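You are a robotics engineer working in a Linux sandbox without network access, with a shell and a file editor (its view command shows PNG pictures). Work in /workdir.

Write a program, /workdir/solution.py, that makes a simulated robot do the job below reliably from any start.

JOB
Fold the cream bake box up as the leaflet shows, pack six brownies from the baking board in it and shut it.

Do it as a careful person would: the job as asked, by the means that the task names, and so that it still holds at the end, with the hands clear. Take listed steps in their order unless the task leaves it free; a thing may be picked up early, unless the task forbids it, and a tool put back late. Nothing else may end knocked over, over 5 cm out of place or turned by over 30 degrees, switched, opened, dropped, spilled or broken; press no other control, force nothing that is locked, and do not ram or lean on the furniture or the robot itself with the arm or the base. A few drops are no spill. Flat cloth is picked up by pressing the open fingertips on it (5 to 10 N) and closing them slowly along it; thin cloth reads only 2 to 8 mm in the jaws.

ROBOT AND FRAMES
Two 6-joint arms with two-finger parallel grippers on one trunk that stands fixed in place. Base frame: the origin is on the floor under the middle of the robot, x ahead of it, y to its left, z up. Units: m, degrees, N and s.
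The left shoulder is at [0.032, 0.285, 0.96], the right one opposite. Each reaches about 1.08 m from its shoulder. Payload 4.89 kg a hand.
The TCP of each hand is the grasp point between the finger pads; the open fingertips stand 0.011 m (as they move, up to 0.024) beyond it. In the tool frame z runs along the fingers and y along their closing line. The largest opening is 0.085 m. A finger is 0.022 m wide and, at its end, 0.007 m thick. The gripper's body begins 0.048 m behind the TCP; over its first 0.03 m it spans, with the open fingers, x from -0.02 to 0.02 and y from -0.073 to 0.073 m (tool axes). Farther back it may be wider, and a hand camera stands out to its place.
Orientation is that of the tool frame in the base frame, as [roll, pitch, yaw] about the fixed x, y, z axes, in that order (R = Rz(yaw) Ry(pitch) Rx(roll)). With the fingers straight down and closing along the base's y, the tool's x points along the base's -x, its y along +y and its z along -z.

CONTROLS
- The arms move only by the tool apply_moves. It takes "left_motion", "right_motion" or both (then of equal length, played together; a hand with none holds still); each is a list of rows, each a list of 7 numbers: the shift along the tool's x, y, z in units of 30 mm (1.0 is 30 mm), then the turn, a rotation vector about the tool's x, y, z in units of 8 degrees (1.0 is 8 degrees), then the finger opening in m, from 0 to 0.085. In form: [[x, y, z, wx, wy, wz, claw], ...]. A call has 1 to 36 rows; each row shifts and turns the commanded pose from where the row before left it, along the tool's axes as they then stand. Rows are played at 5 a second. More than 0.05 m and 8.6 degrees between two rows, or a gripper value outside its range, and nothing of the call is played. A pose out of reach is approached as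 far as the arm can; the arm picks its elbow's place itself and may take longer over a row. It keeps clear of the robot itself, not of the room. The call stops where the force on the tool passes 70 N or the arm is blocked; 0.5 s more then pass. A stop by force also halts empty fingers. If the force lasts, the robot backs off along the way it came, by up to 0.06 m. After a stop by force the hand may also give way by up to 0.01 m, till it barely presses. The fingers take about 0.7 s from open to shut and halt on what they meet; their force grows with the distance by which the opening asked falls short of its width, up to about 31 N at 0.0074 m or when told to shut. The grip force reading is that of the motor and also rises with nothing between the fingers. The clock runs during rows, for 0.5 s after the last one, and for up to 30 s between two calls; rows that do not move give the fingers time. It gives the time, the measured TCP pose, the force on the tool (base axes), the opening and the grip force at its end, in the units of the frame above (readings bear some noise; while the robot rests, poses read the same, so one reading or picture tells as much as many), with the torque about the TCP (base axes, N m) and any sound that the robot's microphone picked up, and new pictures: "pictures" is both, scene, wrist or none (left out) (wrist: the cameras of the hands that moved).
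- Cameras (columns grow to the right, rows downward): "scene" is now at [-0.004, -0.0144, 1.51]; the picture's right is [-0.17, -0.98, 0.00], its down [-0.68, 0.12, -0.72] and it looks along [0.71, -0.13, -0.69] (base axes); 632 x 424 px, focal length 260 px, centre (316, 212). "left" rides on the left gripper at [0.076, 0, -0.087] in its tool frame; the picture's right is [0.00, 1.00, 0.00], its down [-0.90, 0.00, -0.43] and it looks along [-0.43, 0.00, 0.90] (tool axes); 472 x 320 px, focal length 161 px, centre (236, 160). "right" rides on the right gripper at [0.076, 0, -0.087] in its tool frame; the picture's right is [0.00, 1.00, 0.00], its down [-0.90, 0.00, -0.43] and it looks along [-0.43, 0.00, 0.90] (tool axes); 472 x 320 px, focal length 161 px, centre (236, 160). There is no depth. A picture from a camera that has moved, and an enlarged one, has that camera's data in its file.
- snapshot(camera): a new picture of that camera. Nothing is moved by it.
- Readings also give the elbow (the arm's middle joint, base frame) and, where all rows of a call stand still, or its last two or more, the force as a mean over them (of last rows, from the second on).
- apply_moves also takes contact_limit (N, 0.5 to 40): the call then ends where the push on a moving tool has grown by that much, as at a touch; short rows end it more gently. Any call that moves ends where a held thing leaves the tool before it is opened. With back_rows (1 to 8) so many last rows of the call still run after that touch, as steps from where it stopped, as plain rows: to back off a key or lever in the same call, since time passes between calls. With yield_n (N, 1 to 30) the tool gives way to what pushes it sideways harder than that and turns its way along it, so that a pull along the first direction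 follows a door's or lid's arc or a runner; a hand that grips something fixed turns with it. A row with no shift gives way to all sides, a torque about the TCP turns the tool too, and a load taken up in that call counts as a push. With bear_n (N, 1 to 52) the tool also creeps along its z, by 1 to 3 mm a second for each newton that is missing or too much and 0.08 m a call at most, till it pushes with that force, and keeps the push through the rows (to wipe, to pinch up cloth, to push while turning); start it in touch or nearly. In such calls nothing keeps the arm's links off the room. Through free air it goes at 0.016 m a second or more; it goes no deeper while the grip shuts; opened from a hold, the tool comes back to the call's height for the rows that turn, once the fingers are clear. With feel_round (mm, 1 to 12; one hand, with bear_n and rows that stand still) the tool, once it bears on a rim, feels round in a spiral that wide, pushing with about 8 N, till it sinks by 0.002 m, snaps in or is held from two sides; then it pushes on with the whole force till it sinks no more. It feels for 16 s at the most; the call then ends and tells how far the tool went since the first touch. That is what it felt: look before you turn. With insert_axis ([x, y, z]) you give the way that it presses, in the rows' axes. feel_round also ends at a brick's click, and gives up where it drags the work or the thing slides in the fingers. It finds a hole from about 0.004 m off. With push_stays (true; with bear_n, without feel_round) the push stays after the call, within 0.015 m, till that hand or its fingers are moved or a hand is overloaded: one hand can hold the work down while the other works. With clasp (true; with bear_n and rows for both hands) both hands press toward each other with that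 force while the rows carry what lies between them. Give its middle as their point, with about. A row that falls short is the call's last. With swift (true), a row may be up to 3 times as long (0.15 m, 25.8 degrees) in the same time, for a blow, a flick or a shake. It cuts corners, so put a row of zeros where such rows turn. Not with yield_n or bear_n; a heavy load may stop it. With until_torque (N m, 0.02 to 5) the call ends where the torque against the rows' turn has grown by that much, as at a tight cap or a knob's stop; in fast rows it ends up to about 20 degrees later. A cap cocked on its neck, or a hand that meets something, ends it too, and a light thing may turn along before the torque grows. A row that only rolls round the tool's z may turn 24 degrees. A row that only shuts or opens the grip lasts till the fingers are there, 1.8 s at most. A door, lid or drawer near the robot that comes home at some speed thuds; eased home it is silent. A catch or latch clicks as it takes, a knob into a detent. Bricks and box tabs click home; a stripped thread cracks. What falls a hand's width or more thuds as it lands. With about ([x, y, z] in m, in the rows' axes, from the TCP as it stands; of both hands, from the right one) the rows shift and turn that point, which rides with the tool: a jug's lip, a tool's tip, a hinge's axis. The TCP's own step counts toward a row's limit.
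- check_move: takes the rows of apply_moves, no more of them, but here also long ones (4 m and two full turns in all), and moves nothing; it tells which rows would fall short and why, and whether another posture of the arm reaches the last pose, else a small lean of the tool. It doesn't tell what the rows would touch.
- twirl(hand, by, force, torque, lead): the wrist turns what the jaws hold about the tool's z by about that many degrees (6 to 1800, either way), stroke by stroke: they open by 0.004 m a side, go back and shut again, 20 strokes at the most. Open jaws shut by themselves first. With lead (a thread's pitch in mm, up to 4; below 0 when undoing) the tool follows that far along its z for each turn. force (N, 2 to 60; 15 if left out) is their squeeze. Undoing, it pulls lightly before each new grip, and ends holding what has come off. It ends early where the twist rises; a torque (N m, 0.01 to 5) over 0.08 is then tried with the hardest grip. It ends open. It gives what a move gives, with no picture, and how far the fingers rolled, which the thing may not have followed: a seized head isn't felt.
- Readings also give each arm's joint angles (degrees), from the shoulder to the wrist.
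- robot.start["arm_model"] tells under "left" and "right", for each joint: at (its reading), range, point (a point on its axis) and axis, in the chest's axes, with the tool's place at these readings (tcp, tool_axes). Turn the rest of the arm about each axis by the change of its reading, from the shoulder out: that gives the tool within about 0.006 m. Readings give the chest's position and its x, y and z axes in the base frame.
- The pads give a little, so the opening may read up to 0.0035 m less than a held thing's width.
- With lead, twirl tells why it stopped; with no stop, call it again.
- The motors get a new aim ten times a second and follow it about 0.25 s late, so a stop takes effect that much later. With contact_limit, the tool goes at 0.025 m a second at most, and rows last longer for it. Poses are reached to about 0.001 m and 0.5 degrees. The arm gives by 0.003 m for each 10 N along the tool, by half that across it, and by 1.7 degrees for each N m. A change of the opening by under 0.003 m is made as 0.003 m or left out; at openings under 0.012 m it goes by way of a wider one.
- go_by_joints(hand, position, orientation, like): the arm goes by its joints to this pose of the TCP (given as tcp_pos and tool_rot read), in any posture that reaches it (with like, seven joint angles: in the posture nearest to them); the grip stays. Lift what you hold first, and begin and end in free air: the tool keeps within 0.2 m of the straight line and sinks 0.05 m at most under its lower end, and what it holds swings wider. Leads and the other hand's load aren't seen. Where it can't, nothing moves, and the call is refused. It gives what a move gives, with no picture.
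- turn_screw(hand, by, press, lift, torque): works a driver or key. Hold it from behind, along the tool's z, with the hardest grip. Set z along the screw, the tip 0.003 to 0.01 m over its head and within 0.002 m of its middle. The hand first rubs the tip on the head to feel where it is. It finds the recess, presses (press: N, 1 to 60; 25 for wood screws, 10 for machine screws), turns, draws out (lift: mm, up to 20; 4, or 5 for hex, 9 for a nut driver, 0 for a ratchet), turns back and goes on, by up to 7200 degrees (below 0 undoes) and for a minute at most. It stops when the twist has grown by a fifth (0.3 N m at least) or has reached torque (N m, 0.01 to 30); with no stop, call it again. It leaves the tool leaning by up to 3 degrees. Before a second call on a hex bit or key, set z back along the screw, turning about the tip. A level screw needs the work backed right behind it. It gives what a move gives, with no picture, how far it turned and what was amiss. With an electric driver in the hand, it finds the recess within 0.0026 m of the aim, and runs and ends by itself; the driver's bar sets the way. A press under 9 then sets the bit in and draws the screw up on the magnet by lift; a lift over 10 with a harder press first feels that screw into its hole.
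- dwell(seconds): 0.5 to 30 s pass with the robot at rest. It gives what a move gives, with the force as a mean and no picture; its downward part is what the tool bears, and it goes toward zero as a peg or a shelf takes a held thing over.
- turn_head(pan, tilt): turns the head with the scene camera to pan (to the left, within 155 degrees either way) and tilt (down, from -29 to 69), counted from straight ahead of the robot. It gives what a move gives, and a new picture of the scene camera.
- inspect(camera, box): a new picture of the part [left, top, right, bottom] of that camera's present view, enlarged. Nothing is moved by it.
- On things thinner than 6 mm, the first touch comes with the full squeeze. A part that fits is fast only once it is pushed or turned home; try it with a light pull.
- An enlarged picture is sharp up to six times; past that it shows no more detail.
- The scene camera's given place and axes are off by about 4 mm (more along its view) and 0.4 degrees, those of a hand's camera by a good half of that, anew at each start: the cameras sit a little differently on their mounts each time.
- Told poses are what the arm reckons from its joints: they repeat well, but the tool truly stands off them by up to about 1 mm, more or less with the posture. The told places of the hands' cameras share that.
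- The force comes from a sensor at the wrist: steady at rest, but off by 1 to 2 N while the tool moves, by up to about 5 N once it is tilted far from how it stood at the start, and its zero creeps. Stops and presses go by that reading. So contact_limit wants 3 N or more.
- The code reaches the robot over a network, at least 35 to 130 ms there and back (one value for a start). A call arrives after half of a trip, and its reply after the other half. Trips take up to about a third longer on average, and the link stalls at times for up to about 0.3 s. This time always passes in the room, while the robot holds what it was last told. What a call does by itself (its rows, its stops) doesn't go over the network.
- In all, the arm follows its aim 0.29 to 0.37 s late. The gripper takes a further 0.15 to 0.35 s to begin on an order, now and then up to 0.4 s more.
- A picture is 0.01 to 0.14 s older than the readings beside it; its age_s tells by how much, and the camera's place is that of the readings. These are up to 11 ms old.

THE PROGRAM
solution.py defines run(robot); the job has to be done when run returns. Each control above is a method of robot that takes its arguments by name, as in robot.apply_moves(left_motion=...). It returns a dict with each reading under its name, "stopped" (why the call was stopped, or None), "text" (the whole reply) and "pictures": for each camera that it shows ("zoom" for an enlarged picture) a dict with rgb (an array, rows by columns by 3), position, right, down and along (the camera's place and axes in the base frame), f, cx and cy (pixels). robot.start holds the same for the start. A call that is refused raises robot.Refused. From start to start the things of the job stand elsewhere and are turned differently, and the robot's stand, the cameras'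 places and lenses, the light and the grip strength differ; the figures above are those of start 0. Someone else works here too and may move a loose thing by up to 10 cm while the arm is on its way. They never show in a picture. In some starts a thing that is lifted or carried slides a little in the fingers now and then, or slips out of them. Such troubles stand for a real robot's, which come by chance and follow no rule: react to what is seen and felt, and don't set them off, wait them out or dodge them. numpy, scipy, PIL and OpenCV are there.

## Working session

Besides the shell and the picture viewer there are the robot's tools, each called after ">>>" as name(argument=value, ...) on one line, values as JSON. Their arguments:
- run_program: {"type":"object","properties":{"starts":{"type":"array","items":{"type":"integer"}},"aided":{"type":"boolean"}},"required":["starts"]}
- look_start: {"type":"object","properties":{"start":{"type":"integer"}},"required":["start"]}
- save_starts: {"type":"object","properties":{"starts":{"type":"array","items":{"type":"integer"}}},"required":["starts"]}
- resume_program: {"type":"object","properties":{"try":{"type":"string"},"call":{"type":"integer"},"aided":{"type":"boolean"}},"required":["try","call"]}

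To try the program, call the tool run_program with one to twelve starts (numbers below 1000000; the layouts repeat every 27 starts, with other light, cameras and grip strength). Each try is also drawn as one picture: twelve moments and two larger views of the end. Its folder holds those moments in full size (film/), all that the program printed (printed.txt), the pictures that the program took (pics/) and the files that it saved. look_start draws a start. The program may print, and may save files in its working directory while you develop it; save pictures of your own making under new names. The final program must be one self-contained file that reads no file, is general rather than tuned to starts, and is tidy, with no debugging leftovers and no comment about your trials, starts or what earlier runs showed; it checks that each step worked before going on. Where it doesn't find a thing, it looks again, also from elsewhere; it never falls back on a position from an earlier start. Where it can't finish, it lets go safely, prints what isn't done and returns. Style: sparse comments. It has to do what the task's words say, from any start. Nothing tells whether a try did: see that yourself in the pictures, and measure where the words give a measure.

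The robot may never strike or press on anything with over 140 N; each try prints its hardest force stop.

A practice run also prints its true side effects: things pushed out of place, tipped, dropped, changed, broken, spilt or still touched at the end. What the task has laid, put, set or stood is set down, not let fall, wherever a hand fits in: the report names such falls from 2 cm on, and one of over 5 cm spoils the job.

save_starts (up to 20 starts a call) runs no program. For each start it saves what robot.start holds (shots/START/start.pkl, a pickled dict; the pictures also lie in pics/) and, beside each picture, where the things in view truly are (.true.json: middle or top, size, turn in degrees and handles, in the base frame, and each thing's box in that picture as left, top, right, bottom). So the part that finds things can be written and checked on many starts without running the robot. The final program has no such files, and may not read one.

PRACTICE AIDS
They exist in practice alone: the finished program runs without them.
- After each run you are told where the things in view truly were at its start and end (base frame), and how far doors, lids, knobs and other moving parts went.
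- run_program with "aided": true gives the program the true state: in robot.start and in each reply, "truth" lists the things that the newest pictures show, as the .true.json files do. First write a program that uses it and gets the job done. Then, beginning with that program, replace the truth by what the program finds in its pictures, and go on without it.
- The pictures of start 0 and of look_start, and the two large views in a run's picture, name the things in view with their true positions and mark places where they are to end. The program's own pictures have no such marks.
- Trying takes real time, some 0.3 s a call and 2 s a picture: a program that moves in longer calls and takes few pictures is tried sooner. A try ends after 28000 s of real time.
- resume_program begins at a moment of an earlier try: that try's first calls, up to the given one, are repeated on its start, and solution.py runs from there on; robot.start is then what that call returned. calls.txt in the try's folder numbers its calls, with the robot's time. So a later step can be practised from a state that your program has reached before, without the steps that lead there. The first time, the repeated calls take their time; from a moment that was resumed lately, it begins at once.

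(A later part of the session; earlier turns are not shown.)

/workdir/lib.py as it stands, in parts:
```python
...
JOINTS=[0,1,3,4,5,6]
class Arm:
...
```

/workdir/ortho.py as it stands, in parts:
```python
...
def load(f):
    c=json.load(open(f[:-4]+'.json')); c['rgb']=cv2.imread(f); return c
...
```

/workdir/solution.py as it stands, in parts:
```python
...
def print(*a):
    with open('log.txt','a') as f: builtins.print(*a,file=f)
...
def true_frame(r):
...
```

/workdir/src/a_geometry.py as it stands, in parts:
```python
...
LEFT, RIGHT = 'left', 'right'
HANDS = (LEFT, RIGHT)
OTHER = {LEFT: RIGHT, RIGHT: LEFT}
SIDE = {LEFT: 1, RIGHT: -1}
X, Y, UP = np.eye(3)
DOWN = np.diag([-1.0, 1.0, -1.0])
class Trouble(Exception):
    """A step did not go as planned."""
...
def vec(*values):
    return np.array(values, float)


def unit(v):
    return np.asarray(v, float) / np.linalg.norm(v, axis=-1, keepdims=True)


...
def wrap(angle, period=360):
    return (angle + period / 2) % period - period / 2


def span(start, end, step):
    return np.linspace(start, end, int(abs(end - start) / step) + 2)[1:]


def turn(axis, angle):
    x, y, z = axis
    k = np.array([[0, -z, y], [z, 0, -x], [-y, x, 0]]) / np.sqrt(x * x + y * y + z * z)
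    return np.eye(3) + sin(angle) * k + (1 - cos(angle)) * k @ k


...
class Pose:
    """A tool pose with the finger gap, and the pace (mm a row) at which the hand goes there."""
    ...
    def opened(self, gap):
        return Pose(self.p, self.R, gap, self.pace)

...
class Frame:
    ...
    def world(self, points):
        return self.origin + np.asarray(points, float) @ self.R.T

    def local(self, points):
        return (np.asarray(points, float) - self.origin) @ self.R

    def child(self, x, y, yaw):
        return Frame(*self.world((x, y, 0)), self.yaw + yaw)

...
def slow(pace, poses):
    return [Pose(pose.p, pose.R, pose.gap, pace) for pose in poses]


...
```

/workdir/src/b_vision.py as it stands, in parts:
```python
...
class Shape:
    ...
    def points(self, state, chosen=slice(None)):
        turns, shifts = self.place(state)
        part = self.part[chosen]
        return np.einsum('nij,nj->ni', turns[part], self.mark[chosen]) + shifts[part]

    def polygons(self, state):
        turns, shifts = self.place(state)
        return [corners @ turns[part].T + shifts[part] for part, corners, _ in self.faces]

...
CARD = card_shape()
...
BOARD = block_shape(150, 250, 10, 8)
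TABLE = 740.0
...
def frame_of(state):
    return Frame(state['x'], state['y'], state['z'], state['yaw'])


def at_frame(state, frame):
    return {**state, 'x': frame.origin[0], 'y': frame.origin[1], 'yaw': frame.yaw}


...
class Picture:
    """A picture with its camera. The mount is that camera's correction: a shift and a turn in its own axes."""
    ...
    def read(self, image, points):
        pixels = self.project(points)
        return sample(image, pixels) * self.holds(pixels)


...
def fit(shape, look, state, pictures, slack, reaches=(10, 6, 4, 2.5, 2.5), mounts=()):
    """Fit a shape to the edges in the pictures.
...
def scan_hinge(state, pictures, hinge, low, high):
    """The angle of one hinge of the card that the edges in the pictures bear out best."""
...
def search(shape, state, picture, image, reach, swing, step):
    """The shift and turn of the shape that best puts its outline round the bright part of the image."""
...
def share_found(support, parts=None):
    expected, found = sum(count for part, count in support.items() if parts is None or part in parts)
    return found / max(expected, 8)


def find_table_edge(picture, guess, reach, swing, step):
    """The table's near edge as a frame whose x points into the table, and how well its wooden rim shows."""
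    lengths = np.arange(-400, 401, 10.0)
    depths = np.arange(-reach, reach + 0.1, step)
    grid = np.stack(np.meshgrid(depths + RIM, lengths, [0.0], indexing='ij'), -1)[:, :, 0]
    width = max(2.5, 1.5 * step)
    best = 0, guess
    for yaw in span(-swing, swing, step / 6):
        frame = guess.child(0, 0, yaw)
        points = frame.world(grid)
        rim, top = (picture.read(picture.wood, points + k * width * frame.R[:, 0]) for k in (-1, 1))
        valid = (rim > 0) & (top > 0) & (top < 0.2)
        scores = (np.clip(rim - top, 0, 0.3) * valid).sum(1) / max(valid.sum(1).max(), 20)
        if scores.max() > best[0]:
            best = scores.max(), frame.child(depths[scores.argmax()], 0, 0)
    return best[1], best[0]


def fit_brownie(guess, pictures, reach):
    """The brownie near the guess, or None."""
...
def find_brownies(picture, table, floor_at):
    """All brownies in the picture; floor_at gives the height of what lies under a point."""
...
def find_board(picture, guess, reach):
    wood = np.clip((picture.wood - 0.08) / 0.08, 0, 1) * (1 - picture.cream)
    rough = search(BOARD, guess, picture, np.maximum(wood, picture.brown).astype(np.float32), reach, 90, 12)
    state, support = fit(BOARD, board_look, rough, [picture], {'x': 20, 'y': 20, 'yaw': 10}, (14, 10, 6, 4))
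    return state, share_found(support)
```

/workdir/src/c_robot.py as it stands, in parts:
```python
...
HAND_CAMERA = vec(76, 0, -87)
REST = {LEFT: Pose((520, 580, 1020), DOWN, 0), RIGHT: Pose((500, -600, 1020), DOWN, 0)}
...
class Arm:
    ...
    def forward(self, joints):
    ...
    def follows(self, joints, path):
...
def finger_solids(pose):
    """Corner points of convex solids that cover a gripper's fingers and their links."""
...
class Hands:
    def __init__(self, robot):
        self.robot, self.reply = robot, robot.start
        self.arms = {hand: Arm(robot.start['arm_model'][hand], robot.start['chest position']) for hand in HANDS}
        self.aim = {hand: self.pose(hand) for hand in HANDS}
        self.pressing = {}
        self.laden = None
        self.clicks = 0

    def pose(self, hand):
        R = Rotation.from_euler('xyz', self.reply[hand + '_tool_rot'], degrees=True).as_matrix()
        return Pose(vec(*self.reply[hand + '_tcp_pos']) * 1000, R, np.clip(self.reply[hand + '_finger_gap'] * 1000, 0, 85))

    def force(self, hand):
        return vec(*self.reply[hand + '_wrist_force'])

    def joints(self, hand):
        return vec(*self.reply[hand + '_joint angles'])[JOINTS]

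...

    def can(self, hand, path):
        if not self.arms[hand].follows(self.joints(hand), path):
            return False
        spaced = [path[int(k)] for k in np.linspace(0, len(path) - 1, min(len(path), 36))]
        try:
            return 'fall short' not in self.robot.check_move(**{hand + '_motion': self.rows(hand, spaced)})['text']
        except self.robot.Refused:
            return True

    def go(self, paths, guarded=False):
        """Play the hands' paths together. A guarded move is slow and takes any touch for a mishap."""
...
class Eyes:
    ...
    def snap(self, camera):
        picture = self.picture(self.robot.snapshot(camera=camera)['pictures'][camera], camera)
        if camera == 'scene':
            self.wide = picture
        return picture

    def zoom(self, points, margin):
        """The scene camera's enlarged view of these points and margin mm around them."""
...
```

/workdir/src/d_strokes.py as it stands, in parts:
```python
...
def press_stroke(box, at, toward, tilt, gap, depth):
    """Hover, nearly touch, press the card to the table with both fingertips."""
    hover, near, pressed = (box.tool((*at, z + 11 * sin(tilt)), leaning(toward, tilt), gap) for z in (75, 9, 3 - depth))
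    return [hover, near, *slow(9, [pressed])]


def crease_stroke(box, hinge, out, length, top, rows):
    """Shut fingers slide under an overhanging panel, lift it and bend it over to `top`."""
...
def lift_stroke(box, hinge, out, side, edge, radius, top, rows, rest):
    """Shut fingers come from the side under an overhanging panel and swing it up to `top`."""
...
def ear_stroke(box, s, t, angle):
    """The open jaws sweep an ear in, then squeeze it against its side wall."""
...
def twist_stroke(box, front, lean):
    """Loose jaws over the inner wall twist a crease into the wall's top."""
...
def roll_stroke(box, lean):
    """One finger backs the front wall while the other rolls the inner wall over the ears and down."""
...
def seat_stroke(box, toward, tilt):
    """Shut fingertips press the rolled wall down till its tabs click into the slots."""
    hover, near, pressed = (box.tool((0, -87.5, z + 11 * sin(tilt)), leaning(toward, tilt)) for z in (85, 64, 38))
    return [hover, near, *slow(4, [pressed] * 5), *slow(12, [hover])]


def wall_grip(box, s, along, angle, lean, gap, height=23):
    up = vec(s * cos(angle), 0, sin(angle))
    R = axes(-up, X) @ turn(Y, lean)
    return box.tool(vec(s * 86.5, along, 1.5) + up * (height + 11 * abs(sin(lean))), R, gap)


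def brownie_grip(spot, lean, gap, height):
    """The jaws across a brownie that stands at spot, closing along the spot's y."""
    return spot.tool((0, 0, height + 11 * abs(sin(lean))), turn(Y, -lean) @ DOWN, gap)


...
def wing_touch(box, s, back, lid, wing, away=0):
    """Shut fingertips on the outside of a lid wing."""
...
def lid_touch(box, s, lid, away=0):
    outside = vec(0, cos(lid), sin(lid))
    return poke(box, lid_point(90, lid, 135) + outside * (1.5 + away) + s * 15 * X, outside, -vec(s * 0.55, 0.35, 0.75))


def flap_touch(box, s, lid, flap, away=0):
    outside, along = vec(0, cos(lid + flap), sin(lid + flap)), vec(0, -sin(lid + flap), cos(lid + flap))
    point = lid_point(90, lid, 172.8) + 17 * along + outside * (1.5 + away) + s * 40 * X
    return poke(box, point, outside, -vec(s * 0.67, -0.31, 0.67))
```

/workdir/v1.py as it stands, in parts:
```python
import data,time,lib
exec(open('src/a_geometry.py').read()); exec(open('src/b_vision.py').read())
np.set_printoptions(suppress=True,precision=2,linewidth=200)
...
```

```bash
cd /workdir; python3 - <<'EOF'
s=open('src/b_vision.py').read()
s=s.replace('''def find_table_edge(''','''def locate_card(guess, pictures, loose, unknown):
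    """Fit the card. Loose hinges may have moved a little; unknown ones lie anywhere in their given ranges."""
    slack = {'x': 12, 'y': 12, 'yaw': 5, **{hinge: 3 for hinge in (*loose, *unknown)}}
    state, support = fit(CARD, card_look, guess, pictures, slack)
    if unknown:
        for hinge, (low, high) in unknown.items():
            state[hinge] = scan_hinge(state, pictures, hinge, low, high)
        state, support = fit(CARD, card_look, state, pictures, slack, (4, 2.5, 2.5))
    return state, support


def find_table_edge(''')
open('src/b_vision.py','w').write(s)
s=open('src/c_robot.py').read()
s=s.replace("        self.pressing = {}\n","        self.rest_joints = {}\n        self.pressing = {}\n")
s=s.replace('''    def can(self, hand, path):
''','''    def could(self, hand, path):
        """Whether the arm could follow the path from its rest pose."""
        return self.arms[hand].follows(self.rest_joints[hand], path)

    def can(self, hand, path):
        """Whether the arm can follow the path from where it is."""
''')
open('src/c_robot.py','w').write(s)
EOF
cat > src/e_job.py <<'EOF'
# ---------------------------------------------------------------- ways to make each fold
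# Each gives (hand, stroke) pairs, the best first. A hand works on its own side of the box.

def either_way(stroke, toward):
    """The stroke with the hand camera on one side and on the other, the one facing `toward` first."""
    return sorted((stroke, [pose.rolled() for pose in stroke]), key=lambda way: -way[0].R[:, 0] @ toward)


def side_of(box, table, hand):
    """The sign of the box's x on this hand's side."""
    return 1 if SIDE[hand] * box.R[:, 0] @ table.R[:, 1] > 0 else -1


def pin_ways(box, table, hand, at):
    return [(hand, either_way(press_stroke(box, at, (table.R @ turn(UP, swing) @ Y * SIDE[hand]) @ box.R, tilt, 44, 16), UP)[0])
            for tilt, swing in ((25, 0), (35, 0), (35, 25 * SIDE[hand]), (35, -25 * SIDE[hand]))]


def first_side_ways(box, table, along, top):
    stroke = crease_stroke(box, (-86.5, along), -X, 51.5, top, 25)
    return [(hand, way) for hand in HANDS for way in either_way(stroke, -SIDE[hand] * table.R[:, 1])]


def crease_ways(box, table, s, *crease):
    hand = max(HANDS, key=lambda hand: s * side_of(box, table, hand))
    return [(hand, way) for way in either_way(crease_stroke(box, *crease), -table.R[:, 0])]


def ear_ways(box, table, s, t, angle):
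    hand = max(HANDS, key=lambda hand: s * side_of(box, table, hand))
    return [(hand, way) for way in either_way(ear_stroke(box, s, t, angle), -table.R[:, 0])]


def lift_ways(box, table, hinge, out, *lift):
    return [(hand, way) for hand in (RIGHT, LEFT)
            for way in either_way(lift_stroke(box, hinge, out, side_of(box, table, hand) * X, *lift), -table.R[:, 0])]


def twist_ways(box, table, front):
    return [(hand, way) for hand in (RIGHT, LEFT) for lean in (20, 0)
            for way in either_way(twist_stroke(box, front, -lean * side_of(box, table, hand)), -box.R[:, 0])]


def roll_ways(box, table):
    return [(hand, way) for hand in (RIGHT, LEFT) for lean in (15, 0)
            for way in either_way(roll_stroke(box, -lean * side_of(box, table, hand)), -box.R[:, 0])]


# ---------------------------------------------------------------- the job

DEPTH = 378
TRAY_PIN, LID_PIN, LIFT_PIN = (0, 27), (0, 208), (0, -5)
SIDES = [('side', s) for s in (-1, 1)]
WINGS = [('wing', s) for s in (-1, 1)]
EARS = [('ear', s, t) for s in (-1, 1) for t in (1, -1)]
SLOTS = [(x, y) for y in (-48, 2, 52) for x in (32.5, -32.5)]


def gap_to(points, state, size):
    return np.linalg.norm(np.maximum(np.abs(frame_of(state).local(points)[..., :2]) - vec(*size) / 2, 0), axis=-1).min()


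def apart(a, b):
    """How far the box's far corners lie apart in two states."""
    return np.hypot(a['x'] - b['x'], a['y'] - b['y']) + 2.5 * abs(wrap(a['yaw'] - b['yaw']))


class Job:
    def __init__(self, robot):
        self.robot = robot
        self.hands = Hands(robot)
        self.eyes = Eyes(robot, self.hands)
        self.box = {'x': 820.0, 'y': 120.0, 'z': TABLE, 'yaw': 0.0, **{hinge: 0.0 for hinge in CARD.hinges}}
        self.loose = set()
        self.table = self.board = None
        self.brownies = []

    @property
    def frame(self):
        return frame_of(self.box)

    # ---- moving

    def raised(self, pose):
        return Pose(pose.p + UP * max(0, max(CARD.points(self.box)[:, 2].max() + 55, TABLE + 110) - pose.p[2]), pose.R, pose.gap)

    def park(self, *hands):
        hands = hands or [hand for hand in HANDS if hand not in self.hands.pressing]
        aim = self.hands.aim
        self.hands.go({hand: [self.raised(aim[hand]), REST[hand].opened(aim[hand].gap)] for hand in hands})

    def route(self, hand, stroke):
        """A way through free air to the start of a stroke that the arm can then follow, or None."""
        aim, entry = self.hands.aim[hand], stroke[0]
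        for detour in ([], [REST[hand].opened(entry.gap)]):
            route = [self.raised(aim), self.raised(aim).opened(entry.gap), *detour, self.raised(entry), entry]
            if self.hands.can(hand, route + stroke[1:]):
                return route

    def reach(self, ways):
        """Go to the start of the first way that can be followed; returns its hand and the rest of its stroke."""
        for hand, stroke in ways:
            route = self.route(hand, stroke)
            if route:
                self.hands.go({hand: route})
                return hand, stroke[1:]
        raise Trouble('the place is out of reach')

    def approach(self, ways):
        """Like reach, and anew if the box has been moved meanwhile."""
        for _ in range(4):
            hand, stroke = self.reach(ways())
            if self.box_in_place():
                return hand, stroke
            self.park()
            self.look()
        raise Trouble('the box does not stay in place')

    def let_go(self):
        hands = self.hands
        hands.pressing, hands.laden = {}, None
        for hand in HANDS:
            aim = hands.aim[hand]
            if aim.p[2] < self.raised(aim).p[2]:
                loosened = aim.opened(max(aim.gap, 20) if hands.pose(hand).gap > aim.gap + 1.5 else aim.gap)
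                hands.go({hand: slow(12, [loosened, loosened + aim.R[:, 2] * -45])})
        self.park()

    def unpin(self):
        hands, self.hands.pressing = list(self.hands.pressing), {}
        for hand in hands:
            self.hands.go({hand: slow(15, [self.hands.aim[hand] + 30 * UP])})
        self.park()

    def pin(self, hand, at):
        """Hold the card down with one hand."""
        if hand in self.hands.pressing and np.linalg.norm(self.frame.local(self.pinned_at)[:2] - at) < 8:
            return
        self.unpin()
        _, (near, pressed) = self.approach(lambda: pin_ways(self.frame, self.table, hand, at))
        self.hands.go({hand: [near]}, guarded=True)
        free = self.hands.force(hand)[2]
        self.hands.go({hand: [pressed]})
        self.hands.pressing, self.pinned_at = {hand: pressed}, self.frame.world((*at, 0))
        if self.hands.force(hand)[2] - free < 15 or not self.box_in_place():
            raise Trouble('the card is not held down')

    def workable(self, box, ways, at):
        """The first hand that can make one of these strokes while the other holds the card down."""
        could = self.hands.could
        return next((hand for hand, stroke in ways
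                     if could(hand, stroke) and any(could(*way) for way in pin_ways(box, self.table, OTHER[hand], at))), None)

    def fold(self, ways, at, expected, unknown):
        """Make one stroke on the pinned card, then measure the hinges that it has moved."""
        worker = self.workable(self.frame, ways(self.frame), at)
        if not worker:
            raise Trouble('the fold is out of reach')
        self.pin(OTHER[worker], at)
        _, stroke = self.reach([way for way in ways(self.frame) if way[0] == worker])
        self.box.update(expected)
        self.loose.update(expected)
        self.hands.go({worker: stroke})
        self.park()
        self.look(unknown)

    def repeat(self, what, done, step, unknown=None, tries=4):
        """Do a step till it has worked."""
        for attempt in range(tries):
            if done():
                return
            try:
                step(attempt)
            except Trouble as trouble:
                print(f'{what}: {trouble}; trying again')
                self.let_go()
                self.look(unknown)
        if not done():
            raise Trouble(f'{what} did not work')

    # ---- looking

    def view(self, hand, point, roll, distance):
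        """A picture from the hand's camera over a point, or None if it cannot get there."""
        toward = unit((self.hands.arms[hand].points[0] - point) * (1, 1, 0))
        turns = [turn(np.cross(UP, toward), lean) @ turn(UP, roll) @ DOWN for lean in (0, 12, 24, 36)]
        sight = HAND_CAMERA + vec(-0.1, 0, 1) * distance
        try:
            self.reach([(hand, [Pose(point - R @ sight, R, 0)]) for R in turns])
        except Trouble:
            return None
        return self.eyes.snap(hand)

    def box_pictures(self):
        """Ever wider and other views of the box, each with the distance within which to search it."""
        corners = np.vstack(CARD.polygons(self.box))
        yield [self.eyes.zoom(corners, 30)], 0
        self.park()
        yield [self.eyes.zoom(corners, 140)], 130
        wide = self.eyes.snap('scene')
        yield [wide], 320
        for hand in HANDS:
            picture = hand not in self.hands.pressing and self.view(hand, self.frame.origin, 0, 340)
            if picture:
                self.park()
                yield [picture, wide], 150

    def look(self, unknown=None):
        """Find the box, and the angles of the hinges in unknown."""
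        for pictures, reach in self.box_pictures():
            guess = self.box
            if reach:
                guess = search(CARD, guess, pictures[0], pictures[0].cream, reach, 180 if reach > 200 else 40, max(10, reach / 15))
                guess, _ = fit(CARD, card_look, guess, pictures, {'x': 30, 'y': 30, 'yaw': 10}, (20, 12, 6))
                pictures = [self.eyes.zoom(np.vstack(CARD.polygons(guess)), 30), *pictures[:-1]]
            state, self.support = locate_card(guess, pictures, self.loose, unknown or {})
            if share_found(self.support) > 0.6:
                self.box = state
                return
        raise Trouble('the box is not to be seen')

    def box_in_place(self):
        picture = self.eyes.zoom(np.vstack(CARD.polygons(self.box)), 30)
        state, support = locate_card(self.box, [picture], self.loose, {})
        return share_found(support) > 0.5 and apart(state, self.box) < 5

    def calibrate(self):
        """Correct all three cameras together on the flat blank."""
        mounts = [(self.eyes.mounts['scene'], vec(4, 4, 8, 0.4, 0.4, 0.4))]
        mounts += [(self.eyes.mounts[hand], vec(2.3, 2.3, 5, 0.25, 0.25, 0.25)) for hand in HANDS]
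        for _ in range(3):
            before, pictures = self.box, []
            for hand, along in ((LEFT, 250), (RIGHT, -130)):
                pictures += [self.view(hand, self.frame.world((0, along, 0)), *view) for view in ((-65, 300), (0, 170), (65, 300))]
                self.park()
            self.look()
            if apart(before, self.box) < 3:
                pictures = [self.eyes.zoom(np.vstack(CARD.polygons(self.box)), 30), *filter(None, pictures)]
                state, support = fit(CARD, card_look, self.box, pictures, {'x': 30, 'y': 30, 'yaw': 10},
                                     (20, 14, 10, 6, 4, 2.5, 2.5), mounts)
                if share_found(support) > 0.7:
                    self.box = state
                    return
                for mount, _ in mounts:
                    mount[:] = 0
        raise Trouble('the cameras do not agree about the blank')

    def floor_at(self, point):
        if np.abs(self.frame.local(point)[:2]).max() < 86:
            return TABLE + 3
        return TABLE + 10 * (gap_to(point, self.board, (150, 250)) == 0)

    def find_goods(self):
        """Find the board and the brownies that are not in the box."""
        self.park()
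        wide = self.eyes.snap('scene')
        guesses = [self.board] if self.board else []
        guesses += [at_frame(self.box, self.table.child(200, along, 0)) for along in (-300, 300)]
        for guess in guesses:
            board, share = find_board(wide, guess, 260)
            if share > 0.45:
                picture = self.eyes.zoom(np.vstack(BOARD.polygons(board)), 110)
                self.board, share = find_board(picture, board, 24)
                self.brownies = [state for state in find_brownies(picture, self.table, self.floor_at) if state['z'] != TABLE + 3]
                if share > 0.35:
                    return
        raise Trouble('the baking board is not to be seen')

    def survey(self):
        self.hands.go({hand: [REST[hand]] for hand in HANDS})
        self.hands.rest_joints = {hand: self.hands.joints(hand) for hand in HANDS}
        pan, tilt = self.robot.start['head pan, tilt']
        for extra in (30, -30, None):
            wide = self.eyes.snap('scene')
            self.box = search(CARD, self.box, wide, wide.cream, 320, 180, 20)
            self.box, _ = fit(CARD, card_look, self.box, [wide], {'x': 30, 'y': 30, 'yaw': 10}, (20, 12, 6))
            try:
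                self.look()
                break
            except Trouble:
                if extra is None:
                    raise
                self.robot.turn_head(pan=pan + extra, tilt=tilt)
        self.calibrate()
        rough, _ = find_table_edge(self.eyes.snap('scene'), Frame(self.box['x'] - 130, self.box['y'], TABLE, 0), 190, 60, 5)
        edge, clear = find_table_edge(self.eyes.zoom(rough.world([(0, -300, 0), (0, 300, 0)]), 40), rough, 10, 2, 1)
        if clear < 0.04:
            raise Trouble("the table's edge is not to be seen")
        self.table = edge.child(0, edge.local((600, 40, TABLE))[1], 0)
        self.find_goods()

    # ---- moving the box

    def clearance(self, points):
        return min([gap_to(points, self.board, (150, 250))] + [gap_to(points, state, (43, 52)) for state in self.brownies])

    def station(self, depth, yaw, folds=()):
        """A place along the table's edge that leaves room for the hands and lets them make these folds."""
        outline = self.frame.local(CARD.points(self.box))
        ears = vec(*[(x, y, 0) for x in (-225, -180, 180, 225) for y in range(70, 190, 10)])
        places = [place for place in (self.table.child(depth, along, yaw) for along in range(-100, 500, 20))
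                  if self.clearance(place.world(outline)) > 25
                  and (yaw > -45 or all(gap_to(place.world(ears), state, (43, 52)) > 0 for state in self.brownies))
                  and self.table.local(place.origin)[1] > self.table.local(frame_of(self.board).origin)[1]]
        best = -1, None
        for place in sorted(places, key=lambda place: abs(self.table.local(place.origin)[1]))[:16]:
            count = sum(bool(fold(place)) for fold in folds)
            if count > best[0]:
                best = count, place
            if count == len(folds):
                break
        if not best[1]:
            raise Trouble('there is no room for the box')
        return best[1]

    def way_to(self, goal):
        """The frames through which the box slides to goal, clear of the things on the table."""
        start, table = self.frame, self.table
        outline = start.local(CARD.points(self.box))[::3]
        a, b, swing = table.local(start.origin), table.local(goal.origin), wrap(goal.yaw - start.yaw)
        deepest = max(DEPTH, table.local(start.world(outline))[:, 0].max())
        room = min(12, self.clearance(start.world(outline)))
        frames = []
        for t in span(0, 1, 1 / max(abs(swing) / 6, np.linalg.norm(b - a) / 20, 1)):
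            (depth, along, _), yaw = a + (b - a) * t, start.yaw + swing * t - table.yaw
            depth -= max(0, table.local(table.child(depth, along, yaw).world(outline))[:, 0].max() - deepest)
            places = [table.child(depth, along + extra, yaw) for extra in range(0, 200, 4)]
            frames.append(next((place for place in places if self.clearance(place.world(outline)) >= room), places[0]))
        return frames

    def drag(self, goal):
        """Slide the flat blank under two fingertips."""
        def ways():
            frames = self.way_to(Frame(*goal.origin, self.box['yaw']))
            for tilt in (0, 15, 30):
                for hand in HANDS:
                    hover, near, pressed = press_stroke(self.frame, (10, 30), -self.table.R[:, 0] @ self.frame.R, tilt, 70, 5)
                    slide = slow(12, [pressed + 1.05 * (frame.origin - self.frame.origin) for frame in frames])
                    yield from ((hand, way) for way in either_way([hover, near, pressed, *slide], -X))

        hand, (near, *slide) = self.approach(ways)
        self.hands.go({hand: [near]}, guarded=True)
        self.hands.go({hand: slide})
        self.box = at_frame(self.box, Frame(*goal.origin, self.box['yaw']))
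        self.park()
        self.look()

    def carry(self, goal):
        """Pinch a side wall and slide the box to goal."""
        def ways():
            frames = [self.frame, *self.way_to(goal)]
            for lean in (0, 20, -20):
                for hand in HANDS:
                    for s in (s for s in (-1, 1) if self.box['side', s] > 60):
                        def grip(frame, gap, height=23):
                            return wall_grip(frame, s, 15, self.box['side', s], lean, gap, height)
                        stroke = [grip(frames[0], 36, 85), grip(frames[0], 36), *slow(25, [grip(frame, 0) for frame in frames]),
                                  grip(goal, 0), grip(goal, 30), grip(goal, 30, 85)]
                        yield from ((hand, way) for way in either_way(stroke, -X))

        hand, (down, pinch, *slide, release, up) = self.approach(ways)
        self.hands.go({hand: [down]}, guarded=True)
        self.hands.go({hand: [pinch] * 2})
        if not 1 < self.hands.pose(hand).gap < 6:
            raise Trouble('the wall is not between the fingers')
        self.hands.laden = hand
        self.hands.go({hand: slide})
        self.hands.laden = None
        self.box = at_frame(self.box, goal)
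        self.hands.go({hand: [release, release, up]})
        self.park()
        self.look()

    def move_box(self, depth, yaw, folds=()):
        self.unpin()
        self.find_goods()
        goal = self.station(depth, yaw, folds)
        self.repeat('moving the box', lambda: apart(self.box, at_frame(self.box, goal)) < 12, lambda _: self.carry(goal))

    # ---- folding

    def can_fold(self, ways, at):
        return lambda box: self.workable(box, ways(box), at)

    def fold_side(self, s, ways, at):
        side, ears = ('side', s), [ear for ear in EARS if ear[1] == s]
        unknown = {side: (0, 120), **{ear: (-60, 10) for ear in ears}}
        self.repeat('folding a side', lambda: self.box[side] > 76,
                    lambda attempt: self.fold(ways(168 + 5 * attempt), at, {side: 85, **dict.fromkeys(ears, -28)}, unknown), unknown)

    def fold_first_side(self):
        def goal():
            along = 1.3 * wrap(self.box['yaw'] - self.table.yaw)
            depth, now, _ = self.table.local(self.frame.origin)
            depth -= self.table.local(self.frame.world((-120, along, 0)))[0] + 34
            outline = self.frame.local(CARD.points(self.box))
            places = [self.table.child(depth, now + extra, self.box['yaw'] - self.table.yaw) for extra in sorted(range(-200, 201, 20), key=abs)]
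            return along, next((place for place in places if self.clearance(place.world(outline)) > 12
                                and self.workable(place, first_side_ways(place, self.table, along, 168), (30, along / 2))), self.frame)

        def overhangs():
            shift = self.table.local(self.frame.origin) - self.table.local(goal()[1].origin)
            return -14 < shift[0] < 10 and abs(shift[1]) < 10

        self.repeat('pulling the blank to the edge', overhangs, lambda _: self.drag(goal()[1]))
        along = goal()[0]
        self.fold_side(-1, lambda top: lambda box: first_side_ways(box, self.table, along, top), (30, along / 2))

    def second_side_ways(self, top):
        return lambda box: crease_ways(box, self.table, 1, (86.5, -50), X, 51.5, top, 25)

    def ear_ways(self, ear):
        return lambda box: ear_ways(box, self.table, *ear[1:], self.box['side', ear[1]] or 88)

    def front_ways(self, box):
        return lift_ways(box, self.table, (0, -91.5), -Y, 86.5, 30, 88, 0, 40)

    def fold_sides(self):
        self.fold_first_side()
        folds = [self.second_side_ways(168), *map(self.ear_ways, EARS), self.front_ways,
                 lambda box: twist_ways(box, self.table, 44), lambda box: roll_ways(box, self.table)]
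        self.move_box(15, -90, [self.can_fold(ways, TRAY_PIN) for ways in folds])
        self.fold_side(1, self.second_side_ways, TRAY_PIN)

    def fold_ears(self):
        for ear in EARS:
            unknown = {ear: (-50, 130)}
            self.repeat('folding an ear', lambda: self.box[ear] > 78,
                        lambda _: self.fold(self.ear_ways(ear), TRAY_PIN, {ear: 92}, unknown), unknown)

    def fold_front(self):
        box, unknown = lambda hinge: self.box[hinge], {'front': (0, 100), 'top': (0, 110), 'inner': (0, 110)}

        def step(_):
            if box('front') < 25:
                self.fold(self.front_ways, TRAY_PIN, {'front': 42}, {'front': (0, 80)})
            if box('top') + box('inner') < 35:
                self.fold(lambda frame: twist_ways(frame, self.table, box('front')), TRAY_PIN, {'front': 38, 'top': 49},
                          {'front': (10, 70), 'top': (0, 90)})
            rolled = {'front': 90, 'top': 80, 'inner': 100, **dict.fromkeys(SIDES + EARS, 90)}
            self.fold(lambda frame: roll_ways(frame, self.table), TRAY_PIN, rolled, unknown)

        self.repeat('rolling the front wall', lambda: box('front') > 80 and box('top') + box('inner') > 150, step, unknown)

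    def seat_front(self):
        def ways():
            return [(hand, way) for tilt in (0, 15) for hand in (RIGHT, LEFT) for way in
                    either_way(seat_stroke(self.frame, -X, tilt), -self.table.R[:, 1])]

        def step(_):
            hand, (near, *press) = self.approach(ways)
            self.hands.go({hand: [near]}, guarded=True)
            self.hands.go({hand: press})
            self.box.update(front=90, top=90, inner=90)
            self.loose -= {'front', 'top', 'inner'}
            self.park()
            self.look()

        self.move_box(150, 0)
        self.repeat('locking the front wall', lambda: self.hands.clicks >= 2 and self.box['top'] == 90, step)

    def fold_lid_flaps(self):
        def flap_ways(top):
            return lambda box: lift_ways(box, self.table, (0, 315.3), Y, 70, 27, top, 15, 70)

        def wing_ways(s, top):
            return lambda box: crease_ways(box, self.table, s, (s * 82.1, 277), s * X, 42.4, top, 1)

        folds = [self.can_fold(ways, LID_PIN) for ways in (flap_ways(165), wing_ways(-1, 95), wing_ways(1, 95))]
        self.move_box(245, 90, [*folds, self.can_fold(self.lid_ways, LIFT_PIN)])
        unknown = {'flap': (0, 120)}
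        self.repeat("folding the lid's flap", lambda: self.box['flap'] > 84,
                    lambda attempt: self.fold(flap_ways(165 + 6 * attempt), LID_PIN, {'flap': 92}, unknown), unknown)
        # The wings keep most of their spring: it is their rub on the side walls that holds the lid shut.
        for wing in WINGS:
            unknown = {wing: (0, 90)}
            self.repeat('folding a wing', lambda: self.box[wing] > 33,
                        lambda _: self.fold(wing_ways(wing[1], 95), LID_PIN, {wing: 46}, unknown), unknown)

    def lid_ways(self, box):
        return lift_ways(box, self.table, (0, 91.5), Y, 82, 195, 80, 15, 22)

    def raise_lid(self):
        unknown = {'back': (0, 60), 'lid': (-10, 20)}
        self.repeat('raising the lid', lambda: self.box['back'] > 15,
                    lambda _: self.fold(self.lid_ways, LIFT_PIN, {'back': 28, 'lid': 0}, unknown), unknown)

EOF
cat > src/f_pack.py <<'EOF'
    # ---- packing

    def slot(self, k):
        x, y = SLOTS[k]
        return Frame(*self.frame.world((x, y, 3)), self.box['yaw'] - 90)

    def packing_ways(self, brownie, slot):
        """Ways to take a brownie to a slot: hover, down, squeeze, over the wall, down, release, up."""
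        for across, extra in ((52, 0), (43, 90)):
            for lean in (12, 0, 20, -12, 28):
                for hand in (RIGHT, LEFT):
                    for spin in (0, 180):
                        end = slot.child(0, 0, spin)
                        for flip in (0, 180):
                            yaw = end.yaw + wrap(brownie['yaw'] + extra - end.yaw, 180) + flip
                            start, held = Frame(*frame_of(brownie).origin, yaw), across - 4.5
                            take = [brownie_grip(start, lean, across + 16, height) for height in (58, 9)]
                            lifted, over = brownie_grip(start, lean, held, 42), brownie_grip(end, lean, held, 70)
                            inward = (end.origin - start.origin) * (1, 1, 0)
                            outside = over + unit(inward) * -min(np.linalg.norm(inward), abs(self.frame.local(end.origin)[0] - 135 * np.sign(self.frame.local(start.origin)[0])) + 15)
                            yield hand, [*take, brownie_grip(start, lean, held, 9), *slow(15, [lifted]), outside + (lifted.p[2] - over.p[2]) * UP,
                                         outside, over, *slow(10, [brownie_grip(end, lean, held, 9.5)]),
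                                         brownie_grip(end, lean, across + 4, 9.5), *slow(20, [brownie_grip(end, lean, across + 4, 75)])]

    def pack_one(self, brownie, k):
        hands = self.hands
        for _ in range(3):
            hand, _ = self.reach(self.packing_ways(brownie, self.slot(k)))
            seen = fit_brownie(brownie, [self.eyes.snap(hand)], 15)
            if not seen:
                raise Trouble('the brownie is not where it was')
            shift, brownie = np.hypot(seen['x'] - brownie['x'], seen['y'] - brownie['y']), seen
            if shift < 6:
                break
        hand, stroke = next((hand, stroke) for other, stroke in self.packing_ways(brownie, self.slot(k))
                            if other == hand and hands.can(hand, stroke))
        hover, down, squeeze, lifted, low, outside, over, lowered, release, up = stroke
        hands.go({hand: [hover]})
        hands.go({hand: [down]}, guarded=True)
        hands.go({hand: [squeeze] * 2})
        hands.laden = hand
        hands.go({hand: [lifted, low, outside, over]})
        hands.go({hand: [lowered] * 2})
        hands.laden = None
        hands.go({hand: [release, release, up]})

    def pack(self):
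        def can_pack(box):
            return True
        self.move_box(125, 90, [can_pack])
        for k in range(6):
            brownie = max(self.brownies, key=lambda state: state['x'])
            self.brownies.remove(brownie)
            self.pack_one(brownie, k)
        self.park()
        self.look()

    # ---- shutting

    def tuck_wings(self, _):
        """Both hands press the wings in and draw the lid over by them, till they are inside the side walls."""
        back, lid = self.box['back'], self.box['lid']
        swing = [(angle, lid + (angle - back) / 8) for angle in span(back, 88, 6)]
        swing += [(88, angle) for angle in span(swing[-1][1], 66, 6)]
        strokes = {}
        for hand in HANDS:
            def touch(*angles, away=0):
                return wing_touch(self.frame, s, *angles, away)
            s = side_of(self.frame, self.table, hand)
            wing = self.box['wing', s]
            stroke = [touch(back, lid, wing, away=28), *slow(8, [touch(back, lid, angle) for angle in np.linspace(wing - 10, 95, 8)]),
                      *slow(15, [touch(*angles, 95) for angles in swing]),
                      *slow(10, [touch(88, 66, 95, away=away) + away / 2 * UP for away in (3, 6, 12, 40)])]
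            _, strokes[hand] = self.reach([(hand, way) for way in either_way(stroke, -self.table.R[:, 0])])
        if not self.box_in_place():
            raise Trouble('the box has been moved')
        self.hands.go({hand: stroke[:8] for hand, stroke in strokes.items()})
        self.box.update({'back': 89, 'lid': 62, **dict.fromkeys(WINGS, 88)})
        self.hands.go({hand: stroke[8:] for hand, stroke in strokes.items()})
        self.park()
        self.look({'lid': (20, 80)})

    def press_lid(self, _):
        """One hand pushes the lid down while the other steers its flap in behind the front wall."""
        box, lid = self.frame, min(self.box['lid'], 70)

        def pusher_ways():
            for hand in (RIGHT, LEFT):
                s = side_of(box, self.table, hand)
                stroke = [lid_touch(box, s, lid, 30), *slow(8, [lid_touch(box, s, angle) for angle in (lid - 4, 70, 73, 76, 79, 83, 87, 91, 94)])]
                yield from ((hand, way) for way in either_way(stroke, -self.table.R[:, 0]))

        pusher, (touch, first, *lower) = self.approach(pusher_ways)
        self.hands.go({pusher: [touch, first]})
        self.hands.pressing = {pusher: first}
        guide, s = OTHER[pusher], side_of(box, self.table, OTHER[pusher])
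        aside, flap = box.R @ vec(s * 80, 0, 25), self.box['flap']
        stroke = [flap_touch(box, s, 70, flap, 15) + aside, flap_touch(box, s, 70, flap, 15),
                  *slow(8, [flap_touch(box, s, 70, flap, 3), *(flap_touch(box, s, angle, 106) for angle in (70, 73, 76, 79))]),
                  *slow(12, [flap_touch(box, s, 79, 106, 15), flap_touch(box, s, 79, 106, 15) + aside])]
        _, steer = self.reach([(guide, way) for way in either_way(stroke, -self.table.R[:, 0])])
        self.hands.go({guide: steer[:3]})
        self.hands.go({guide: steer[3:6], pusher: lower[:3]})
        self.hands.pressing = {pusher: lower[2]}
        self.hands.go({guide: steer[6:]})
        self.hands.pressing = {}
        self.box.update(back=90, lid=91)
        self.hands.go({pusher: [*lower[3:], *lower[-1:] * 25, lower[-1] + 30 * UP]})
        self.park()
        self.look({'lid': (40, 95)})

    def shut(self):
        unknown = {'back': (10, 95), 'lid': (-10, 95)}
        self.repeat('tucking the wings in', lambda: self.box['back'] > 80 and self.box['lid'] > 45, self.tuck_wings, unknown)
        self.repeat('shutting the lid', lambda: self.box['back'] + self.box['lid'] > 176, self.press_lid, unknown)


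def run(robot):
    job = Job(robot)
    steps = [('find the blank and the brownies', job.survey), ('fold the sides up', job.fold_sides),
             ('fold the ears in', job.fold_ears), ('roll the front wall', job.fold_front),
             ('lock the front wall', job.seat_front), ("fold the lid's flap and wings", job.fold_lid_flaps),
             ('raise the lid', job.raise_lid), ('pack the brownies', job.pack), ('shut the box', job.shut)]
    for k, (name, step) in enumerate(steps):
        try:
            step()
        except (Trouble, robot.Refused) as trouble:
            print(f'Stopped: {trouble}. Not done: {", ".join(name for name, _ in steps[k:])}.')
            job.let_go()
            return
    print('The box is folded, packed with six brownies and shut.')
EOF
cat > build.sh <<'EOF'
#!/bin/sh
cat src/a_geometry.py src/b_vision.py src/c_robot.py src/d_strokes.py src/e_job.py src/f_pack.py "$@" > ${OUT:-solution.py}; python3 -m py_compile ${OUT:-solution.py}
EOF
cat > layouts.py <<'EOF'
import pickle,glob,json,lib,numpy as np
exec(open('src/a_geometry.py').read()); exec(open('src/b_vision.py').read())
L={}
for s in range(27):
    r=pickle.load(open(f'shots/{s}/start.pkl','rb')); T=[]
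    for f in sorted(glob.glob(f'shots/{s}/pics/*.true.json')):
        j=json.load(open(f)); T+=j if isinstance(j,list) else j.get('things',j.get('truth'))
    F=lib.true_frame({'truth':list({t['name']:t for t in T}.values())})
    C={tuple(t['centre']):t for t in T if t['name']=='brownie'}; bo=[t for t in T if 'board' in t['name']]
    p=Picture(r['pictures']['scene'],np.zeros(6),[])
    E,q=find_table_edge(p,Frame(F.o[0]-130,F.o[1],TABLE,0),190,60,5); E,q=find_table_edge(p,E,10,2,1)
    st=lambda t,z:dict(x=t['centre'][0]*1000,y=t['centre'][1]*1000,z=z,yaw=t['yaw'])
    B=[st(t,750.) for t in C.values()]
    board=st(bo[0],740.) if bo else dict(x=np.mean([b['x'] for b in B]),y=np.mean([b['y'] for b in B]),z=740.,yaw=B[0]['yaw'])
    L[s]=dict(box=dict(x=F.o[0],y=F.o[1],yaw=F.yaw),edge=(*E.origin,E.yaw),board=board,brownies=B)
    print(s,'edge %.0f %.1f'%(E.origin[0],E.yaw),'box %.0f %.0f %.0f'%(*F.o[:2],F.yaw),'board %.0f %.0f %.0f'%(board['x'],board['y'],wrap(board['yaw'],180)),len(B),bool(bo))
pickle.dump(L,open('layouts.pkl','wb'))
EOF
OUT=/tmp/s.py sh build.sh; python3 layouts.py
```

```text
0 edge 611 0.0 box 768 37 31 board 880 -302 48 6 False
1 edge 671 -0.3 box 807 224 -10 board 888 -166 60 6 False
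2 edge 602 -0.5 box 767 48 -14 board 839 -299 -25 6 False
3 edge 614 0.8 box 786 222 18 board 749 -163 12 6 True
4 edge 652 -0.5 box 842 88 6 board 885 -278 26 6 True
5 edge 607 0.2 box 763 232 -10 board 915 -213 -9 6 True
6 edge 606 0.0 box 867 177 14 board 788 -208 -74 6 True
7 edge 612 -0.3 box 791 55 -22 board 869 -233 -83 6 True
8 edge 597 -0.0 box 803 248 -30 board 814 -200 8 6 True
9 edge 617 0.5 box 809 53 -20 board 860 -339 -65 6 True
10 edge 653 0.0 box 778 179 -2 board 925 -194 -10 6 False
11 edge 601 0.0 box 832 230 20 board 788 -141 -25 6 True
12 edge 622 0.2 box 865 316 24 board 807 -117 -41 6 True
13 edge 605 -0.3 box 785 199 -15 board 809 -122 -48 6 False
14 edge 596 -45.0 box 835 190 -34 board 585 -83 -4 6 True
15 edge 610 -0.0 box 799 138 4 board 939 -256 -74 6 False
16 edge 602 0.2 box 862 220 22 board 835 -158 -21 6 False
17 edge 670 -0.3 box 821 234 14 board 874 -131 -67 6 False
18 edge 611 -0.3 box 849 120 19 board 800 -207 63 6 True
19 edge 615 0.2 box 783 102 -32 board 820 -287 -15 6 False
20 edge 610 -0.0 box 795 205 -11 board 825 -147 -45 6 False
21 edge 610 -0.5 box 841 202 15 board 828 -207 -85 6 True
22 edge 654 0.3 box 864 190 7 board 818 -248 -21 6 True
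23 edge 606 -0.5 box 838 167 7 board 832 -257 -35 6 True
24 edge 650 -0.2 box 845 84 -9 board 869 -347 -25 6 True
25 edge 593 0.5 box 807 108 15 board 902 -244 -23 6 True
26 edge 618 0.0 box 813 204 25 board 834 -89 86 6 False
```

```bash
cd /workdir; cat > dry.py <<'EOF'
import pickle,sys,os,time,traceback
os.system('OUT=/tmp/s.py sh build.sh'); exec(open('/tmp/s.py').read())
np.set_printoptions(suppress=True,precision=1,linewidth=200)
L=pickle.load(open('layouts.pkl','rb'))
def solve(arm,q,pose,lim):
    for _ in range(20):
        p,R,P,W=arm.forward(q); e=np.r_[(pose.p-p)/300,Rotation.from_matrix(pose.R@R.T).as_rotvec()]
        if np.abs(e).max()<1e-3: return q
        J=np.vstack([np.cross(W,p-P).T/300,W.T]); d=J.T@np.linalg.solve(J@J.T+1e-5*np.eye(6),e)
        q=np.clip(q+np.degrees(d)*min(1,.4/np.abs(d).max()),*lim.T)
def segdist(a,b,c,d):
    t=np.linspace(0,1,7)[:,None]; return np.linalg.norm((a+(b-a)*t)[:,None]-(c+(d-c)*t),axis=-1).min()
class Fake:
    class Refused(Exception): pass
    def __init__(s,k):
        r=pickle.load(open(f'shots/{k}/start.pkl','rb')); r.pop('pictures'); s.start=r; s.r=dict(r); s.t=0; s.notes={}; s.stage=''
        s.arm={h:Arm(r['arm_model'][h],r['chest position']) for h in HANDS}
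        s.lim={h:np.array(r['arm_model'][h]['range'])[JOINTS]+np.outer([2,2,8,2,2,2],[1,-1]) for h in HANDS}
        s.q={h:vec(*r[h+'_joint angles'])[JOINTS] for h in HANDS}
        s.pose={h:Pose(vec(*r[h+'_tcp_pos'])*1000,Rotation.from_euler('xyz',r[h+'_tool_rot'],degrees=True).as_matrix(),85) for h in HANDS}
    def check_move(s,**k): return {'text':'ok'}
    def note(s,k,v):
        k=(s.stage,k); s.notes[k]=min(s.notes.get(k,1e9),v)
    def limbs(s,h):
        P=s.arm[h].forward(s.q[h])[2]; q=s.pose[h]; a=q.p+np.array([(0,0,-100),(30,0,-95),(85,0,-100),(0,0,5),(0,0,-40),(0,-45,-65),(0,45,-65)])@q.R.T
        return [(P[2],P[3],45),(P[3],P[4],52),(P[4],P[5],52),(P[5],a[0],42),(a[1],a[2],22),(a[3],a[4],14),(a[5],a[6],25)]
    def apply_moves(s,left_motion=None,right_motion=None,contact_limit=None):
        M={h:m for h,m in((LEFT,left_motion),(RIGHT,right_motion)) if m}; n=len(list(M.values())[0]); s.t+=.5
        for i in range(n):
            dt=.2
            for h,m in M.items():
                row=vec(*m[i]); a=s.pose[h]
                assert np.linalg.norm(row[:3])*30<=50 and np.linalg.norm(row[3:6])*8<=8.6 and 0<=row[6]<=.085,row
                if np.abs(row[:6]).max()<1e-6 and abs(row[6]*1000-a.gap)>1: dt=1.0
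                if contact_limit: dt=max(dt,np.linalg.norm(row[:3])*30/25)
                s.pose[h]=b=Pose(a.p+a.R@row[:3]*30,a.R@Rotation.from_rotvec(row[3:6]*8,degrees=True).as_matrix(),row[6]*1000)
                q=solve(s.arm[h],s.q[h],b,s.lim[h])
                if q is None: raise RuntimeError(f'IK {h} {b.p} {s.q[h]}')
                s.q[h]=q
            s.t+=dt
            if i%2==0 or i==n-1:
                A,B=s.limbs(LEFT),s.limbs(RIGHT)
                if np.linalg.norm(s.pose[LEFT].p-s.pose[RIGHT].p)<600: s.note('arms',min(segdist(a,b,c,d)-r-t for a,b,r in A for c,d,t in B))
                for h in M:
                    if s.pose[h].p[2]<900 and s.stage!='pack':
                        pts=np.vstack(finger_solids(s.pose[h])); low=pts[pts[:,2]<TABLE+36]
                        if len(low): s.note('goods',min(gap_to(low,b,(43,52)) for b in s.job.brownies or [s.job.board]))
                    for a,b,r in (A if h==LEFT else B)[1:5]:
                        for p in(a,b):
                            if s.job.table and s.job.table.local(p)[0]>-r: s.note('table',p[2]-r-TABLE)
                            s.note('trunk',np.hypot(*p[:2])-r-250)
                            if s.job.table and p[2]-r<TABLE+300: s.note('leaflet',385+.3*(p[2]-TABLE)-s.job.table.local(p)[0]-r)
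        for h in M:
            b=s.pose[h]; s.r.update({h+'_tcp_pos':list(b.p/1000),h+'_tool_rot':list(Rotation.from_matrix(b.R).as_euler('xyz',degrees=True)),h+'_finger_gap':max(b.gap,3)/1000,
              h+'_wrist_force':[0,0,30.*(b.p[2]<TABLE+14)],h+'_joint angles':list(np.insert(s.q[h],2,0))})
        s.r.update(stopped=None,text='heard: click' if s.stage=='seat_front' else ''); return dict(s.r)
class Dry(Job):
    def look(s,unknown=None): s.looks+=1
    def box_in_place(s): s.looks+=1; return True
    def find_goods(s): s.park(); s.looks+=2
    def survey(s):
        l=s.layout; s.looks=0
        s.hands.go({h:[REST[h]] for h in HANDS}); s.hands.rest_joints={h:s.hands.joints(h) for h in HANDS}
        s.box.update(l['box']); s.board=l['board']; s.brownies=list(l['brownies']); E=Frame(*l['edge']); s.table=E.child(0,E.local((600,40,TABLE))[1],0)
        s.eyes.snap=lambda h:None
    def reach(s,ways):
        n=[0]
        def count():
            for w in ways: n[0]+=1; yield w
        h,st=super().reach(count()); s.used.append(h[0]+(str(n[0]-1) if n[0]>1 else '')); return h,st
    def station(s,*a):
        f=super().station(*a); s.used.append('@%.0f'%s.table.local(f.origin)[1]); return f
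def fit_brownie(b,*a): return b
def one(k,du=0):
    r=Fake(k); j=r.job=Dry(r); j.layout=l=L[k]; l['edge']=(l['edge'][0] if k==14 else (616 if l['edge'][0]<635 else 666)+du,*l['edge'][1:3],round(l['edge'][3]/45)*45); t0=time.time(); out=[]
    for name in 'survey fold_sides fold_ears fold_front seat_front fold_lid_flaps raise_lid pack shut'.split():
        r.stage=name; j.used=[]
        try: getattr(j,name)()
        except Exception as e:
            out.append(' '.join(j.used)+f' FAIL {name}: {e!r}')
            if not isinstance(e,(Trouble,RuntimeError)): traceback.print_exc()
            break
        out.append(' '.join(j.used))
    print(k,'|'.join(out),f't={r.t:.0f} looks={j.looks} cpu={time.time()-t0:.0f}',{f'{a}:{b}':round(v) for (a,b),v in r.notes.items() if v<8},flush=True)
if __name__=='__main__':
    from multiprocessing import Pool
    Pool(2).map(one,[int(a) for a in sys.argv[1:]] or range(27),1)
EOF
export OMP_NUM_THREADS=1 OPENBLAS_NUM_THREADS=1; timeout 550 python3 dry.py 2 14 17 26
```

```text
2 |l r l @0 l l r|r l l l r r|r r r|@0 l r1|@0 l2 l r r r l|l r|@0 l2 r r r r r r|l r r l t=562 looks=52 cpu=4 {'fold_ears:arms': -1, 'fold_front:trunk': -67, 'fold_front:arms': -12, 'raise_lid:table': -4}
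14 |l r3 l @200 l l r|r3 l l l r r|r r3 l1 l1|@180 l r|@160 l l r r r3 l|l r|@160 l r l4 l4 l4 l4 l4 FAIL pack: RuntimeError('IK right [723.2 189.  939.3] [ 37.2  69.9  15.1  86.7 101.9  82. ]') t=533 looks=49 cpu=5 {'fold_sides:trunk': -14, 'fold_sides:leaflet': -33, 'fold_ears:leaflet': -11, 'fold_ears:arms': -1, 'fold_front:trunk': -40, 'fold_front:leaflet': -9, 'fold_front:arms': 4, 'seat_front:leaflet': -11, 'fold_lid_flaps:trunk': -52, 'fold_lid_flaps:leaflet': -10, 'raise_lid:table': -4, 'raise_lid:trunk': -31, 'raise_lid:leaflet': -10, 'pack:arms': -98}
26 |l r l @180 l1 l r|r l l l r r|r r r|@80 l r1|@80 l l r r r l|l r|@80 l r16 r r r r r|l r r l t=585 looks=52 cpu=4 {'fold_ears:arms': -1, 'fold_front:trunk': -65, 'fold_front:arms': -15, 'raise_lid:table': -4}
17 |l r1 l @120 l1 l r|r l l l r r|r r r|@60 l r1|@60 l2 l r r r l|l r|@40 l2 r56 FAIL pack: Trouble('the place is out of reach') t=440 looks=47 cpu=5 {'fold_ears:arms': -1, 'fold_front:trunk': -32, 'fold_front:arms': -12, 'raise_lid:table': -4}
```

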